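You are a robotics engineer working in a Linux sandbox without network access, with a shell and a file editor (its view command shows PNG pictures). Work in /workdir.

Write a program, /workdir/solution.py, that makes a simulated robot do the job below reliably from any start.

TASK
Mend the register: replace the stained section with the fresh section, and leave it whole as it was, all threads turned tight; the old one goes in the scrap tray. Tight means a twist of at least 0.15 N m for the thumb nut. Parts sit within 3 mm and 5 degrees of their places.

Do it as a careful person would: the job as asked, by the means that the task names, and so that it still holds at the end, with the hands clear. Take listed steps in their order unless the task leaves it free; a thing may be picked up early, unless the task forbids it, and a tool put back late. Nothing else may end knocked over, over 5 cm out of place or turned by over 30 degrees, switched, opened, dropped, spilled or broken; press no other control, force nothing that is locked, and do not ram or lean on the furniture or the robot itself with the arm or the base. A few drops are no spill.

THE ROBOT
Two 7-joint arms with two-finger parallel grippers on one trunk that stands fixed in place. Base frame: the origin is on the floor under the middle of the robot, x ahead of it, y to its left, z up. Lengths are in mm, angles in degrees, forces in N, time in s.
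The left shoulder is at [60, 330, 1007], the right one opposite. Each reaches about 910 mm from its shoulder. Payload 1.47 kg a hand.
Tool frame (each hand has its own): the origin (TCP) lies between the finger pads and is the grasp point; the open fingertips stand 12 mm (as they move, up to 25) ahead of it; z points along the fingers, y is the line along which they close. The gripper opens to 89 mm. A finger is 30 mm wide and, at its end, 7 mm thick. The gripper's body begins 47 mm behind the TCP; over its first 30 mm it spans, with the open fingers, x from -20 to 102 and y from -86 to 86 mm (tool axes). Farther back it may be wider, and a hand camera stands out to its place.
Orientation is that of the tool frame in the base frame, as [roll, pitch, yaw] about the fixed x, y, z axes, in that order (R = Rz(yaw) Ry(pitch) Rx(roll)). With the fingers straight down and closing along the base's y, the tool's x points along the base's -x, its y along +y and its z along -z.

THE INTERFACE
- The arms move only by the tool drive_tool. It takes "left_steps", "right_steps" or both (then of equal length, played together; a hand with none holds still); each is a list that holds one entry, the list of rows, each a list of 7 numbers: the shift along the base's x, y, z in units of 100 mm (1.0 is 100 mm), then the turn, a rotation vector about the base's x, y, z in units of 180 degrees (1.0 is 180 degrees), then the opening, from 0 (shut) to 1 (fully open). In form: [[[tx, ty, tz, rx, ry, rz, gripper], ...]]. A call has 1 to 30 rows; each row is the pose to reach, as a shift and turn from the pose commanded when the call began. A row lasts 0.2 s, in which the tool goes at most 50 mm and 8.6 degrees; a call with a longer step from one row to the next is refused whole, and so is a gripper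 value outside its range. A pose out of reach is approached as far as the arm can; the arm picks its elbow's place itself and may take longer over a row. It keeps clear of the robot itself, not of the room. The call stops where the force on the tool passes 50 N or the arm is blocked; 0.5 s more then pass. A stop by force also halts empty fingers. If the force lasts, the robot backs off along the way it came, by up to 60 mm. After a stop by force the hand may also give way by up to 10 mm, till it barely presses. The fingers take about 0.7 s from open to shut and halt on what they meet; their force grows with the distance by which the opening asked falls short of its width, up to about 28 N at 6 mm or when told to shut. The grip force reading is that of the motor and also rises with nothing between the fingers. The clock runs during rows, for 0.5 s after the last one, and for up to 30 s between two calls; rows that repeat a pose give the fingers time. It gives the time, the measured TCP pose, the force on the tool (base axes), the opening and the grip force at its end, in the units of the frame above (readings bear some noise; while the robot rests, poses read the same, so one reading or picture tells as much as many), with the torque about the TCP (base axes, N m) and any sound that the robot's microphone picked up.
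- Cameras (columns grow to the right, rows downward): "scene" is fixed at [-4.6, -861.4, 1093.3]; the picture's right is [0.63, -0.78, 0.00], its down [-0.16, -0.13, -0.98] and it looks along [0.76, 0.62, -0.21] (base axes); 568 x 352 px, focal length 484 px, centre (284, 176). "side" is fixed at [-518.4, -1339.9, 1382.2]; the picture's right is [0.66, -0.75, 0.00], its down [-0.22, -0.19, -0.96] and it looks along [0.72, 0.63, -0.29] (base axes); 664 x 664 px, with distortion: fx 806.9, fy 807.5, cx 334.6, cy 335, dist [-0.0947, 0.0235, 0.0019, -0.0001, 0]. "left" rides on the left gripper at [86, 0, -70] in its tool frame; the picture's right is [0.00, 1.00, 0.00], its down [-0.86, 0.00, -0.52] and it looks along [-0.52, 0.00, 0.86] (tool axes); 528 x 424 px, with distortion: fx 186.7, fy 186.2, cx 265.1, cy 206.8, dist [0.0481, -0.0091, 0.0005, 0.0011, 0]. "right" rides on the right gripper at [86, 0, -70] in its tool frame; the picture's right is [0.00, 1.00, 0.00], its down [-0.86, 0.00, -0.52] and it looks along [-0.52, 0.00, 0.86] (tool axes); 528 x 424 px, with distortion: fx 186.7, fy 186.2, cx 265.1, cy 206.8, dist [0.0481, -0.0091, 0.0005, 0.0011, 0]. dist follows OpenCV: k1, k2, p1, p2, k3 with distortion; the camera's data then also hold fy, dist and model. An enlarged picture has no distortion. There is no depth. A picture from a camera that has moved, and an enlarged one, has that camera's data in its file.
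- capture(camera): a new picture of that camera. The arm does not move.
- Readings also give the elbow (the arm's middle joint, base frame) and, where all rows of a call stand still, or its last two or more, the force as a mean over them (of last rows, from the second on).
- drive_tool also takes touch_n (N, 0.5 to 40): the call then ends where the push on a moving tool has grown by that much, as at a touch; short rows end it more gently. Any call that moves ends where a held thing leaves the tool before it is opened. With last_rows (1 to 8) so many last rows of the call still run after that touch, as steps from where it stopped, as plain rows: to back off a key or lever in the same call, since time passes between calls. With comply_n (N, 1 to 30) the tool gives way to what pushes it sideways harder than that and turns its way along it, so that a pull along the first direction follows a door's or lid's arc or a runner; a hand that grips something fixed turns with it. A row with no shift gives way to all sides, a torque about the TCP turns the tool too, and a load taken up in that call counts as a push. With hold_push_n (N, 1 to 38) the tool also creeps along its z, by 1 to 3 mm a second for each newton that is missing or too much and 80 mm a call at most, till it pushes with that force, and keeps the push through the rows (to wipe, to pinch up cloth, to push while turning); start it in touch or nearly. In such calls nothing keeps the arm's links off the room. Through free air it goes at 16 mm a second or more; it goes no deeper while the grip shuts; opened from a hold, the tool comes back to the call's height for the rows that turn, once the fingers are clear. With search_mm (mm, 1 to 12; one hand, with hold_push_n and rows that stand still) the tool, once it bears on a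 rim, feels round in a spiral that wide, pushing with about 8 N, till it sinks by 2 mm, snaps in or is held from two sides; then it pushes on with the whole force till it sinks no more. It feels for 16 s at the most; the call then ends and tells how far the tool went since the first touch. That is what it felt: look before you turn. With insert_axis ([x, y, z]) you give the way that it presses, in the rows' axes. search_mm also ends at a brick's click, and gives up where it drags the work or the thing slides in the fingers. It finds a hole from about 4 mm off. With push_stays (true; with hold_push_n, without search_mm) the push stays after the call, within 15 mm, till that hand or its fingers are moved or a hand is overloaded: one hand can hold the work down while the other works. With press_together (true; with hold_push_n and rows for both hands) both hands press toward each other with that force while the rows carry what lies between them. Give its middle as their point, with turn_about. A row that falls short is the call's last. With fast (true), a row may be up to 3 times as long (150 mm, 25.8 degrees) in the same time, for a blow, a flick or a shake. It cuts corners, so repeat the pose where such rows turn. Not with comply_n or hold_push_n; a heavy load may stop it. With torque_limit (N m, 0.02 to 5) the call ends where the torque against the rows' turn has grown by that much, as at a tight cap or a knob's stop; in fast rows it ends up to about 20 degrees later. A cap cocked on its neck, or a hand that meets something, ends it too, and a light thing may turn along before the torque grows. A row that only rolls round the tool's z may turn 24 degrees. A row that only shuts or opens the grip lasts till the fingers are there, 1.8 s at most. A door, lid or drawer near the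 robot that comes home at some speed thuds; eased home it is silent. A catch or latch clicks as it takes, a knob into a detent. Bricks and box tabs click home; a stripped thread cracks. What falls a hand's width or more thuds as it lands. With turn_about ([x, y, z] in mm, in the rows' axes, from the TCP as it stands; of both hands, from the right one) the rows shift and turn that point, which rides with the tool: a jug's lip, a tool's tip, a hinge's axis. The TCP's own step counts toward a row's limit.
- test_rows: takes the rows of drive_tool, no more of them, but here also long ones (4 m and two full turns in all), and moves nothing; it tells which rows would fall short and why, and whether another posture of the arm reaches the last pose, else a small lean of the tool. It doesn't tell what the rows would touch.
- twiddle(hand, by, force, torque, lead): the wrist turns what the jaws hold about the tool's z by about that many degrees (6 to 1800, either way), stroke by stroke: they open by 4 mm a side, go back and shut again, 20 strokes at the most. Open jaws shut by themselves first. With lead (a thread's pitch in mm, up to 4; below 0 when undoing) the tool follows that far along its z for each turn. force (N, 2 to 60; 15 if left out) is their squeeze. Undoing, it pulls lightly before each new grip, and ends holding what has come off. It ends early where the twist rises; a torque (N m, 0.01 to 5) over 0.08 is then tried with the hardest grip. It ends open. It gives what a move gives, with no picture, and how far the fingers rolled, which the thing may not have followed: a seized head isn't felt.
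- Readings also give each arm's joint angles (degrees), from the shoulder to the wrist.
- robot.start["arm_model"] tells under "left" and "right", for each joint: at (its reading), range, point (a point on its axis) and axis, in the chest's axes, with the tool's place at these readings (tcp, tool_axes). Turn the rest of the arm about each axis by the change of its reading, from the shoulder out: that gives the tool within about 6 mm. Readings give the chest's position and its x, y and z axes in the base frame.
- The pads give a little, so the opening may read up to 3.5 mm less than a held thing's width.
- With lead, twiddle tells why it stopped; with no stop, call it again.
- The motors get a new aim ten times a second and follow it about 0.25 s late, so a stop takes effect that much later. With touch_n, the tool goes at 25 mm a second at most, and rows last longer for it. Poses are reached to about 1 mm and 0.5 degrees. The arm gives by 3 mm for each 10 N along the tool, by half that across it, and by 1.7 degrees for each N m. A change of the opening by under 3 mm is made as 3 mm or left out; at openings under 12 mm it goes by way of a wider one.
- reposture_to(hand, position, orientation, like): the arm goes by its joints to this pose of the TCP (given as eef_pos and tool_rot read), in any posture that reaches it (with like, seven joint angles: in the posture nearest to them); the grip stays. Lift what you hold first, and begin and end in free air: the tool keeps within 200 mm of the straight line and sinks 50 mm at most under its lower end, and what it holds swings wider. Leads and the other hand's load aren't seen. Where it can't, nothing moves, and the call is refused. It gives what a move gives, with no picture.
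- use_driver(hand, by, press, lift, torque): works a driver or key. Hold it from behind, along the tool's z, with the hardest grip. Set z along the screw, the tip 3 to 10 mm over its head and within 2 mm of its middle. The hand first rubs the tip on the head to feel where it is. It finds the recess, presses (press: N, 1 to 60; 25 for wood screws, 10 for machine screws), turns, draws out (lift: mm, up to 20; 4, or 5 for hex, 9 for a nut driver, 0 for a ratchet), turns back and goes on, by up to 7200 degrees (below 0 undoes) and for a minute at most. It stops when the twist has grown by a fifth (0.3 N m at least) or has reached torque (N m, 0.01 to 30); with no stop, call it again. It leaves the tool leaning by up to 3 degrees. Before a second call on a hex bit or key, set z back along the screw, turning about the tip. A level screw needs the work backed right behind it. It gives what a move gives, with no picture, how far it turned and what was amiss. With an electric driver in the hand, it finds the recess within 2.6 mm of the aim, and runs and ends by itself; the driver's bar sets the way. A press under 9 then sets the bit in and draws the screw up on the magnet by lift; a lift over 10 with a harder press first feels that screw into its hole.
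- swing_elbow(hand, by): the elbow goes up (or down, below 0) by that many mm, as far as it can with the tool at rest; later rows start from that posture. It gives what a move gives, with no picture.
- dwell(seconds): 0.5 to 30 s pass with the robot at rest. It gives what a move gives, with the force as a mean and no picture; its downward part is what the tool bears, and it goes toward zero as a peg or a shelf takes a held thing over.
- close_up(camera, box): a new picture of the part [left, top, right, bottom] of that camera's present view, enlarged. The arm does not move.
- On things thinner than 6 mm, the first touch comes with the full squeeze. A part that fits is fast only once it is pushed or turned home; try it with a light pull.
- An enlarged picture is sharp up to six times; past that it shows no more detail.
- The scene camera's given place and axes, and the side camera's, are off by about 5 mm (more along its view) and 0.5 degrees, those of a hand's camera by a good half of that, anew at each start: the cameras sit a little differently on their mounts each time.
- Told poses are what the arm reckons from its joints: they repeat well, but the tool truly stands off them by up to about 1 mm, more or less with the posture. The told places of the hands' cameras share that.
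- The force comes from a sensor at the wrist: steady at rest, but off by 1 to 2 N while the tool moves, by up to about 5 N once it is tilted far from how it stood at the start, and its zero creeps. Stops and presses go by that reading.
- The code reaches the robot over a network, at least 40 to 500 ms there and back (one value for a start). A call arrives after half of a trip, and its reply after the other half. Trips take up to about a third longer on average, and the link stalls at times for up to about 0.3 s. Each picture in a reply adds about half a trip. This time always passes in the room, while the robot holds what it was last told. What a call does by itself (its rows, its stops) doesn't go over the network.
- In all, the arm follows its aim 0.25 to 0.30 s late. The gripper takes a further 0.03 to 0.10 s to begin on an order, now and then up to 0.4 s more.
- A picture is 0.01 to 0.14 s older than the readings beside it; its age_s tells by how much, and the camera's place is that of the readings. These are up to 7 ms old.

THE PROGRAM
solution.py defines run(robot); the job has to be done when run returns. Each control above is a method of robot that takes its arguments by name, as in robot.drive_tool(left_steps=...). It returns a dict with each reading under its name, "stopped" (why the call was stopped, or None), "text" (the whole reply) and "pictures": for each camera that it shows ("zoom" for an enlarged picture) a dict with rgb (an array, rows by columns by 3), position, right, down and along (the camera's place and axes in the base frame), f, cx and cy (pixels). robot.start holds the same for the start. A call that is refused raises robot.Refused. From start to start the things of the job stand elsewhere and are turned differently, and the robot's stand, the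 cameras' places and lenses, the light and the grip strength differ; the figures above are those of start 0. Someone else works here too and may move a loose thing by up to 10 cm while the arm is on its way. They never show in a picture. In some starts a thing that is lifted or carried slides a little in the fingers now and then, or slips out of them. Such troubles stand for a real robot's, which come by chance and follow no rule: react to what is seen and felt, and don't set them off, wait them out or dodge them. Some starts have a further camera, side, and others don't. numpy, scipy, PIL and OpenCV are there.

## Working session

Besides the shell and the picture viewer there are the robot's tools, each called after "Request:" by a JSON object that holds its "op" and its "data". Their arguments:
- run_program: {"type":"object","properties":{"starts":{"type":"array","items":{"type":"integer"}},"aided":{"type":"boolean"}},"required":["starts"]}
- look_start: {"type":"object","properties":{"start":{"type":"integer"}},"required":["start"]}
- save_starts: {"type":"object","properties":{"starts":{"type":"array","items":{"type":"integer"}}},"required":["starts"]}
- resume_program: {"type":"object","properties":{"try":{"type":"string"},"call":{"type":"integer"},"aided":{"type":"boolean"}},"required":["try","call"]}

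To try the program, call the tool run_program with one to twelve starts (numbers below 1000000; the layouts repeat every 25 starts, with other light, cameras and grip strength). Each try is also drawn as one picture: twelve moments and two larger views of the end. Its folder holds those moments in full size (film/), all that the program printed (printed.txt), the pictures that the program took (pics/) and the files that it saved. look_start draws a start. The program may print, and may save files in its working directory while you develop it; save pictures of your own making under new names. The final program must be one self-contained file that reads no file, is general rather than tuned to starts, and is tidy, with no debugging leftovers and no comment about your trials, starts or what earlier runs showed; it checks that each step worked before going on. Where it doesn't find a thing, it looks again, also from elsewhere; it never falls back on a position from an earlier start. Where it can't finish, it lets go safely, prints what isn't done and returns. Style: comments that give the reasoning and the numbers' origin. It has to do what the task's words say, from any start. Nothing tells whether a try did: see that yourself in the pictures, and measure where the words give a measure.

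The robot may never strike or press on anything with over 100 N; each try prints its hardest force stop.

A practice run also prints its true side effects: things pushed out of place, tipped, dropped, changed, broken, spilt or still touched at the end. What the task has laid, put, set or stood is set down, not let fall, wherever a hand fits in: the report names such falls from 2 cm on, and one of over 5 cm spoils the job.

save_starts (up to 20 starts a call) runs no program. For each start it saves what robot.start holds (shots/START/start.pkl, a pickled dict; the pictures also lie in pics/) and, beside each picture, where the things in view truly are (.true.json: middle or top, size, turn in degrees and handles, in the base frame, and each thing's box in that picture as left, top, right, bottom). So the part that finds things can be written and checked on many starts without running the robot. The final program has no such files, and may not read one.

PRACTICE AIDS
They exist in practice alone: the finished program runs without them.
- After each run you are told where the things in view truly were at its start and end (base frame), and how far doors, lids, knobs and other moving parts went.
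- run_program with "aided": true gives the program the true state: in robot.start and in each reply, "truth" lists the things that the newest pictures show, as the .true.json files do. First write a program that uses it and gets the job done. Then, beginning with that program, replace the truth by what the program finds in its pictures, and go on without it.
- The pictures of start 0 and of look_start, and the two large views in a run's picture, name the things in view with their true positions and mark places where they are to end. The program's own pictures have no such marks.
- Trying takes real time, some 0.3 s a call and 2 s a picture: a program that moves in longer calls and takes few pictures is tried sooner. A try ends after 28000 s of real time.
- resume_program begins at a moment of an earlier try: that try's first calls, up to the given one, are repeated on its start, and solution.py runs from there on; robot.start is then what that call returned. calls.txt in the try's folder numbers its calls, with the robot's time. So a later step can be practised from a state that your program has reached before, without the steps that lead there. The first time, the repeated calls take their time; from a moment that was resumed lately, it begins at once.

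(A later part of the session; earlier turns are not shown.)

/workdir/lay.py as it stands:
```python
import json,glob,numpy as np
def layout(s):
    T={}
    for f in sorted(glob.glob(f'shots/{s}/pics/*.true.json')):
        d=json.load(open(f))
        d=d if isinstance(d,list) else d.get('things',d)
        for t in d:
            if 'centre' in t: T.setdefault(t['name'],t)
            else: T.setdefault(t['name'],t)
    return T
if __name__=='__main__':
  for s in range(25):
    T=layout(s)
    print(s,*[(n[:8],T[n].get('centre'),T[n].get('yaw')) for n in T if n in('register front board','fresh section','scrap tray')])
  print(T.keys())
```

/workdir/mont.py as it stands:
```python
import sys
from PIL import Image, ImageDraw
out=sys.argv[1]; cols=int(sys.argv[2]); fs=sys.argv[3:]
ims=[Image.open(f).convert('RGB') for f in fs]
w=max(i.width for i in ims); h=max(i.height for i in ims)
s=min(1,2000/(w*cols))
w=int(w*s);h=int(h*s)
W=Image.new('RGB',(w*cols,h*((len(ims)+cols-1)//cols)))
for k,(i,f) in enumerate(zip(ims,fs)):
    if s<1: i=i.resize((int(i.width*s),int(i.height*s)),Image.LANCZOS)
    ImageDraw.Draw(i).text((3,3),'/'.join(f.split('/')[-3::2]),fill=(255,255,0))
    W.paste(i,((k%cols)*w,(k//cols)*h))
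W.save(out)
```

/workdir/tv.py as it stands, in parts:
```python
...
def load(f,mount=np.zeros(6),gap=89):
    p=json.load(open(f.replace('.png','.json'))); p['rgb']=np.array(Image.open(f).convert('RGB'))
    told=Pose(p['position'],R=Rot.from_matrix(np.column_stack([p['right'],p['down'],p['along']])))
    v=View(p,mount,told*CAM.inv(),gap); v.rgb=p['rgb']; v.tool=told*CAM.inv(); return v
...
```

```bash
cd /workdir && cat > lay2.py <<'E'
from lay import *
import cv2
from PIL import Image
ims=[]
for s in range(25):
    T=layout(s)
    im=np.full((300,420,3),255,np.uint8)
    def px(p): return np.c_[(450-p[:,1])*.38,(1050-p[:,0])*.38].astype(np.int32)
    def rect(c,L,W,yaw,col):
        a=np.radians(yaw);R=np.array([[np.cos(a),-np.sin(a)],[np.sin(a),np.cos(a)]])
        p=np.array([[1,1],[-1,1],[-1,-1],[1,-1]])*[L/2,W/2]@R.T+c[:2]
        cv2.polylines(im,[px(p)],True,col,1)
    b=T.get('short work board')
    if b:
        c=b.get('centre',b.get('top')); rect(c,b['size'][0],b['size'][1],b['yaw'],(150,120,60))
    t=T['scrap tray']; rect(t['top'],100,220,t['yaw'],(200,0,0))
    r=T['register front board']; rect(r['centre'],170,56,r['yaw'],(0,120,0))
    f=T['fresh section']; rect(f['centre'],168,55,f['yaw'],(0,0,255))
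    for sy in (330,-330):
        a=np.radians(np.arange(-80,80,2)); cv2.polylines(im,[px(np.c_[60+700*np.cos(a),sy+700*np.sin(a)])],False,(150,150,150),1)
    cv2.putText(im,str(s),(5,20),0,.6,(0,0,0))
    print(s,b and (b.get('centre',b.get('top')),b['size'],b['yaw']),t['top'],'spanL/R reg',[round(np.hypot(r['centre'][0]-60,r['centre'][1]-y)) for y in(330,-330)],'fresh',[round(np.hypot(f['centre'][0]-60,f['centre'][1]-y)) for y in(330,-330)])
    ims.append(im[:240])
W=np.vstack([np.hstack(ims[i*5:i*5+5]) for i in range(5)])
Image.fromarray(W).save('view/lay.png')
E
python3 lay2.py
```

```text
0 None [735.0, -441.0, 751.0] spanL/R reg [813, 657] fresh [805, 821]
1 ([681.0, -106.0, 752.0], [620.0, 330.0, 9.0], -93.0) [630.0, -257.0, 761.0] spanL/R reg [626, 619] fresh [753, 883]
2 None [748.0, -188.0, 762.0] spanL/R reg [696, 837] fresh [817, 954]
3 ([702.0, 45.0, 750.0], [620.0, 330.0, 9.0], -83.0) [781.0, -177.0, 759.0] spanL/R reg [684, 738] fresh [607, 839]
4 ([684.0, -43.0, 740.0], [620.0, 330.0, 9.0], -84.0) [685.0, -187.0, 748.0] spanL/R reg [617, 710] fresh [708, 857]
5 None [700.0, -228.0, 751.0] spanL/R reg [666, 649] fresh [814, 864]
6 None [692.0, -171.0, 755.0] spanL/R reg [696, 806] fresh [838, 1036]
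7 ([674.0, -39.0, 749.0], [620.0, 330.0, 9.0], -94.0) [706.0, -272.0, 757.0] spanL/R reg [657, 767] fresh [757, 717]
8 None [763.0, -202.0, 753.0] spanL/R reg [654, 644] fresh [744, 816]
9 ([694.0, -39.0, 736.0], [620.0, 330.0, 9.0], -95.0) [724.0, -273.0, 745.0] spanL/R reg [721, 659] fresh [735, 808]
10 ([702.0, 16.0, 751.0], [620.0, 330.0, 9.0], -88.0) [760.0, -212.0, 759.0] spanL/R reg [711, 708] fresh [711, 855]
11 ([695.0, -46.0, 748.0], [620.0, 330.0, 9.0], -87.0) [756.0, -274.0, 756.0] spanL/R reg [759, 669] fresh [725, 819]
12 ([691.0, -42.0, 736.0], [620.0, 330.0, 9.0], -91.0) [737.0, -273.0, 744.0] spanL/R reg [652, 655] fresh [753, 876]
13 None [730.0, -323.0, 749.0] spanL/R reg [726, 669] fresh [731, 827]
14 ([693.0, -79.0, 747.0], [620.0, 330.0, 9.0], -93.0) [730.0, -311.0, 755.0] spanL/R reg [738, 635] fresh [748, 809]
15 ([674.0, -2.0, 745.0], [620.0, 330.0, 9.0], -88.0) [733.0, -230.0, 753.0] spanL/R reg [572, 719] fresh [784, 746]
16 ([687.0, -174.0, 750.0], [620.0, 330.0, 9.0], -95.0) [717.0, -408.0, 759.0] spanL/R reg [852, 674] fresh [654, 628]
17 None [760.0, -183.0, 758.0] spanL/R reg [558, 766] fresh [706, 926]
18 None [761.0, -238.0, 744.0] spanL/R reg [748, 707] fresh [682, 823]
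19 ([679.0, -139.0, 752.0], [620.0, 330.0, 9.0], -98.0) [601.0, -282.0, 760.0] spanL/R reg [731, 661] fresh [735, 811]
20 ([695.0, 5.0, 742.0], [620.0, 330.0, 9.0], -85.0) [765.0, -220.0, 750.0] spanL/R reg [624, 784] fresh [812, 803]
21 None [650.0, -135.0, 757.0] spanL/R reg [636, 772] fresh [782, 983]
22 ([718.0, -165.0, 736.0], [620.0, 330.0, 9.0], -95.0) [635.0, -292.0, 745.0] spanL/R reg [713, 671] fresh [829, 847]
23 ([707.0, -36.0, 735.0], [620.0, 330.0, 9.0], -90.0) [759.0, -266.0, 744.0] spanL/R reg [741, 655] fresh [665, 786]
24 ([725.0, -83.0, 749.0], [620.0, 330.0, 9.0], -89.0) [780.0, -312.0, 757.0] spanL/R reg [774, 697] fresh [715, 822]
```

View /workdir/view/lay.png

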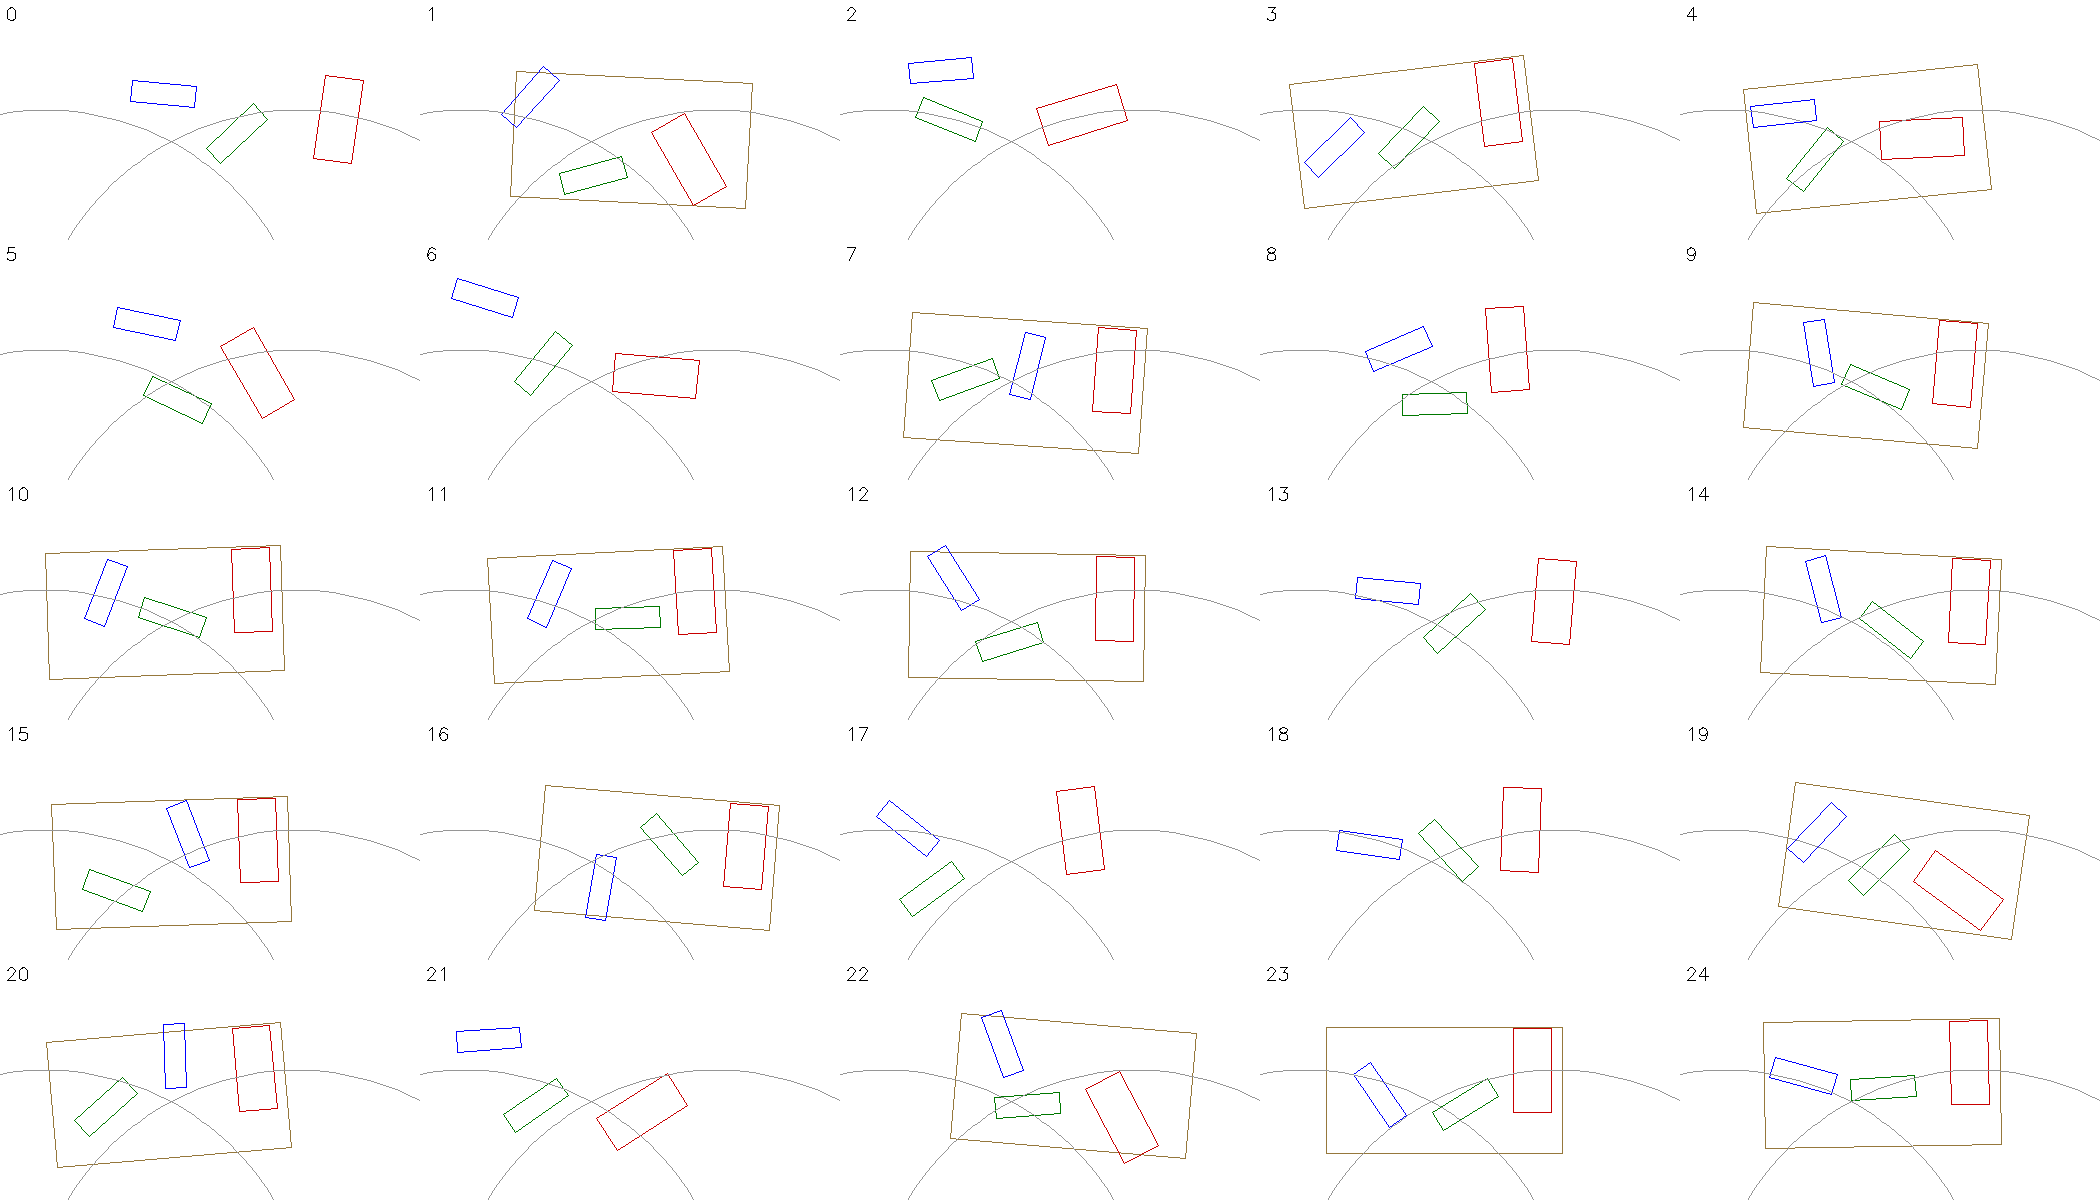

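```bash
cd /workdir && ls runs/007_start1/pics/*.png | tr '\n' ' '; cat runs/007_start1/pics/179_zoom.json; echo; f=$(ls runs/009_start6/pics/*zoom.json | head -1); cat $f; echo; cd runs/007_start1/pics && python3 /workdir/mont.py /workdir/view/m.png 3 154_left.png 168_left.png 173_left.png 178_left.png 200_left.png 158_left.png; grep -h "T fresh\|drag" /workdir/runs/009_start*/printed.txt | cut -c1-200
```

```text
runs/007_start1/pics/145_left.png runs/007_start1/pics/146_zoom.png runs/007_start1/pics/149_left.png runs/007_start1/pics/150_zoom.png runs/007_start1/pics/151_zoom.png runs/007_start1/pics/154_left.png runs/007_start1/pics/155_zoom.png runs/007_start1/pics/156_zoom.png runs/007_start1/pics/158_left.png runs/007_start1/pics/159_zoom.png runs/007_start1/pics/160_zoom.png runs/007_start1/pics/161_scene.png runs/007_start1/pics/168_left.png runs/007_start1/pics/169_zoom.png runs/007_start1/pics/170_zoom.png runs/007_start1/pics/173_left.png runs/007_start1/pics/174_zoom.png runs/007_start1/pics/175_zoom.png runs/007_start1/pics/178_left.png runs/007_start1/pics/179_zoom.png runs/007_start1/pics/180_zoom.png runs/007_start1/pics/182_left.png runs/007_start1/pics/183_zoom.png runs/007_start1/pics/184_zoom.png runs/007_start1/pics/185_scene.png runs/007_start1/pics/198_scene.png runs/007_start1/pics/200_left.png runs/007_start1/pics/201_zoom.png runs/007_start1/pics/202_zoom.png {"position": [689.1, -50.1, 887.4], "right": [-0.6168, -0.7872, -0.0027], "down": [-0.6758, 0.5278, 0.5145], "along": [-0.4036, 0.3191, -0.8574], "f": 832.0, "cx": 365.2, "cy": -297.5, "age_s": 0.09}
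{"position": [669.1, 94.1, 954.4], "right": [-0.5366, 0.843, -0.0376], "down": [0.6955, 0.467, 0.5461], "along": [0.4779, 0.2669, -0.8369], "f": 288.6, "cx": 266.2, "cy": 307.7, "age_s": 0.037}
    T fresh section [721.0, 161.0, 744.0] 82.0 0
l drag t 24.7 [704.2 164.6 775.8] 166 err [1.4 0.2 1.4] [-0.  -0.2  0. ] F [ 1.8 -0.4  3.2] T [ 0.03  0.05 -0.02] g 23.9 J7 -19.6  
    T fresh section [700.0, 166.0, 744.0] 81.0 0
l drag2 t 26.6 [675.1 172.  775.8] 166 err [ 1.9 -0.   1.6] [-0.1 -0.3 -0.1] F [ 1.7 -0.6  4.1] T [ 0.05  0.04 -0.03] g 23.9 J7 -21.1  
    T fresh section [672.0, 173.0, 744.0] 78.0 0
    T fresh section [830.0, 22.0, 745.0] 20.0 0
l drag t 34.1 [806.5  31.5 777.4] 158 err [ 0.3 -0.6  1.4] [-0.1 -0.3  0.1] F [ 1.7 -0.5  2.8] T [ 0.01  0.03 -0.01] g 23.7 J7 -12.7  
    T fresh section [807.0, 31.0, 745.0] 22.0 0
l drag2 t 37.2 [778.6  42.6 777.4] 158 err [1.  0.2 1.4] [-0.2 -0.5  0.1] F [ 2.4 -0.1  4.3] T [-0.01 -0.02  0.  ] g 23.7 J7 -15.9  
    T fresh section [778.0, 44.0, 745.0] 23.0 0
    T fresh section [829.0, 64.0, 752.0] -102.0 0
l drag t 28.8 [808.2  70.7 784.2] 161 err [-0.1 -0.1  1.4] [-0.2 -0.6  0.3] F [ 2.  -0.1  3.3] T [ 0.08 -0.03 -0.01] g 24.0 J7 -18.8  
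    T fresh section [826.0, 65.0, 752.0] -101.0 0
l drag2 t 31.1 [779.8  80.5 784.2] 161 err [-0.8  0.6 -6.2] [-0.2 -0.3  0.3] F [0.1 0.4 0.3] T [-0.03  0.04  0.01] g 24.0 J7 -23.6  
    T fresh section [826.0, 65.0, 752.0] -101.0 0
    T fresh section [897.0, 280.0, 756.0] -107.0 0
l drag t 22.6 [870.3 280.8 788.2] 177 err [0.2 1.  1.3] [ 0.1 -0.3  0.1] F [1.5 0.3 3.4] T [ 0.   -0.02  0.07] g 23.6 J7 -31.6  
    T fresh section [873.0, 282.0, 756.0] -106.0 0
l drag2 t 24.5 [840.4 282.6 788.2] 177 err [0.2 0.3 1.4] [ 0.1 -0.4  0.1] F [ 0.8 -0.1  4.5] T [-0.02 -0.02  0.04] g 23.6 J7 -39.2  
    T fresh section [841.0, 283.0, 756.0] -106.0 6
```

View /workdir/view/m.png

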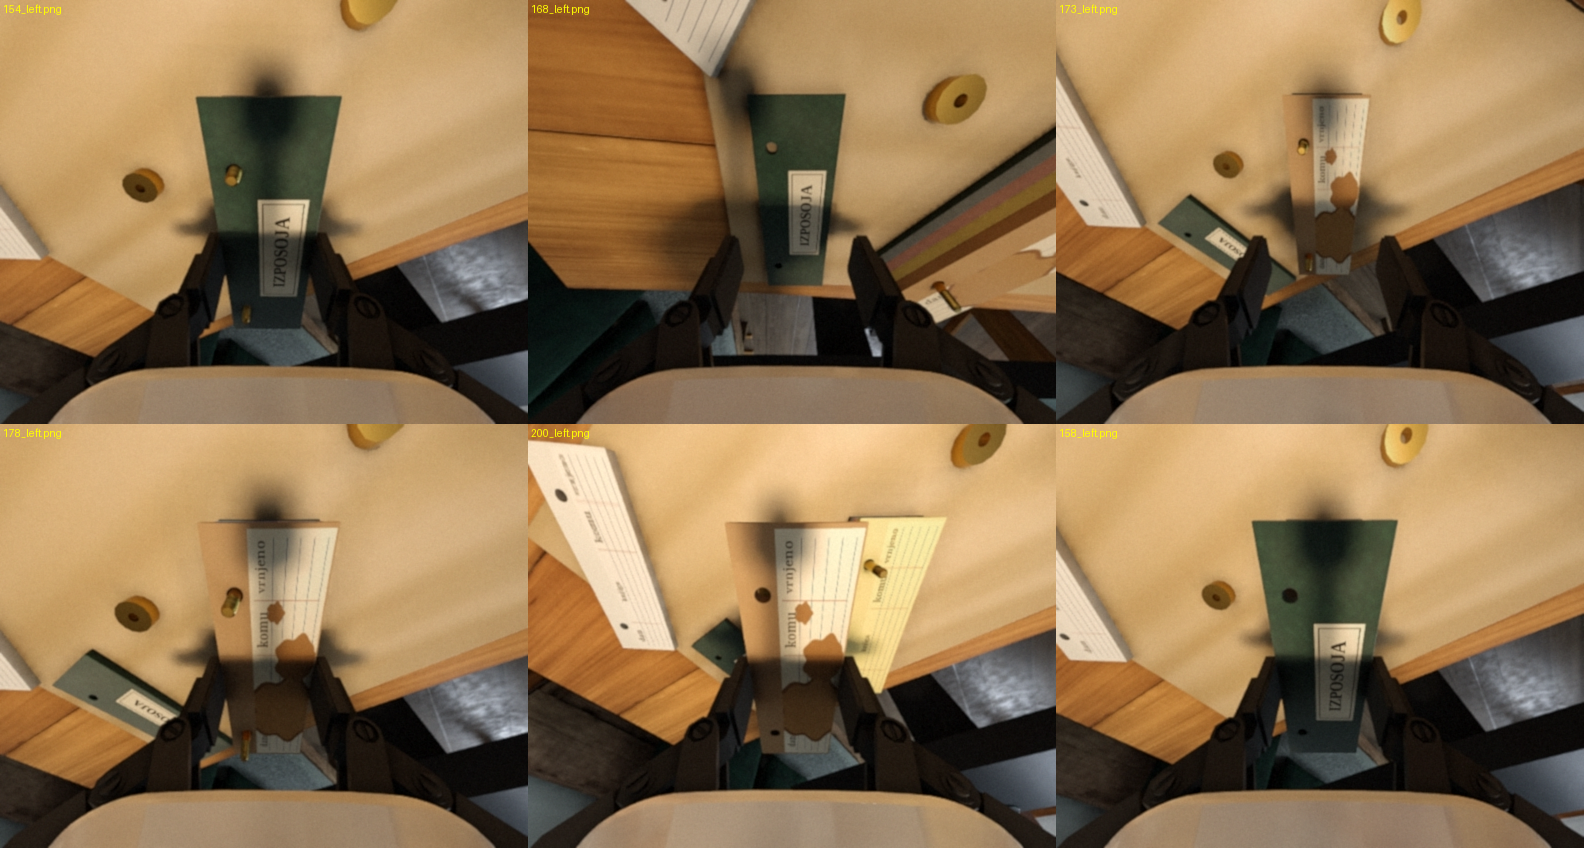

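```bash
cd /workdir && cat > t3.py <<'E'
from lay import *
from PIL import Image
W=Image.new('RGB',(1600,1000))
for i,f in enumerate(['150','151','201','202','179']):
    im=Image.open(f'runs/007_start1/pics/{f}_zoom.png').convert('RGB'); print(im.size); im.thumbnail((320,400)); W.paste(im,(i*320,0))
for s in range(25):
    d=json.load(open(f'shots/{s}/pics/000_scene.true.json'))['things']
    b=[t['box'] for t in d if t['name']=='register back board']
    if not b: continue
    b=b[0]; cx,cy=(b[0]+b[2])//2,(b[1]+b[3])//2
    W.paste(Image.open(f'shots/{s}/pics/000_scene.png').crop((cx-130,cy-50,cx+130,cy+55)).resize((320,130)),(s%5*320,340+s//5*132))
W.save('view/m.png')
E
python3 t3.py
```

```text
(528, 425)
(528, 425)
(528, 425)
(528, 425)
(528, 425)
```

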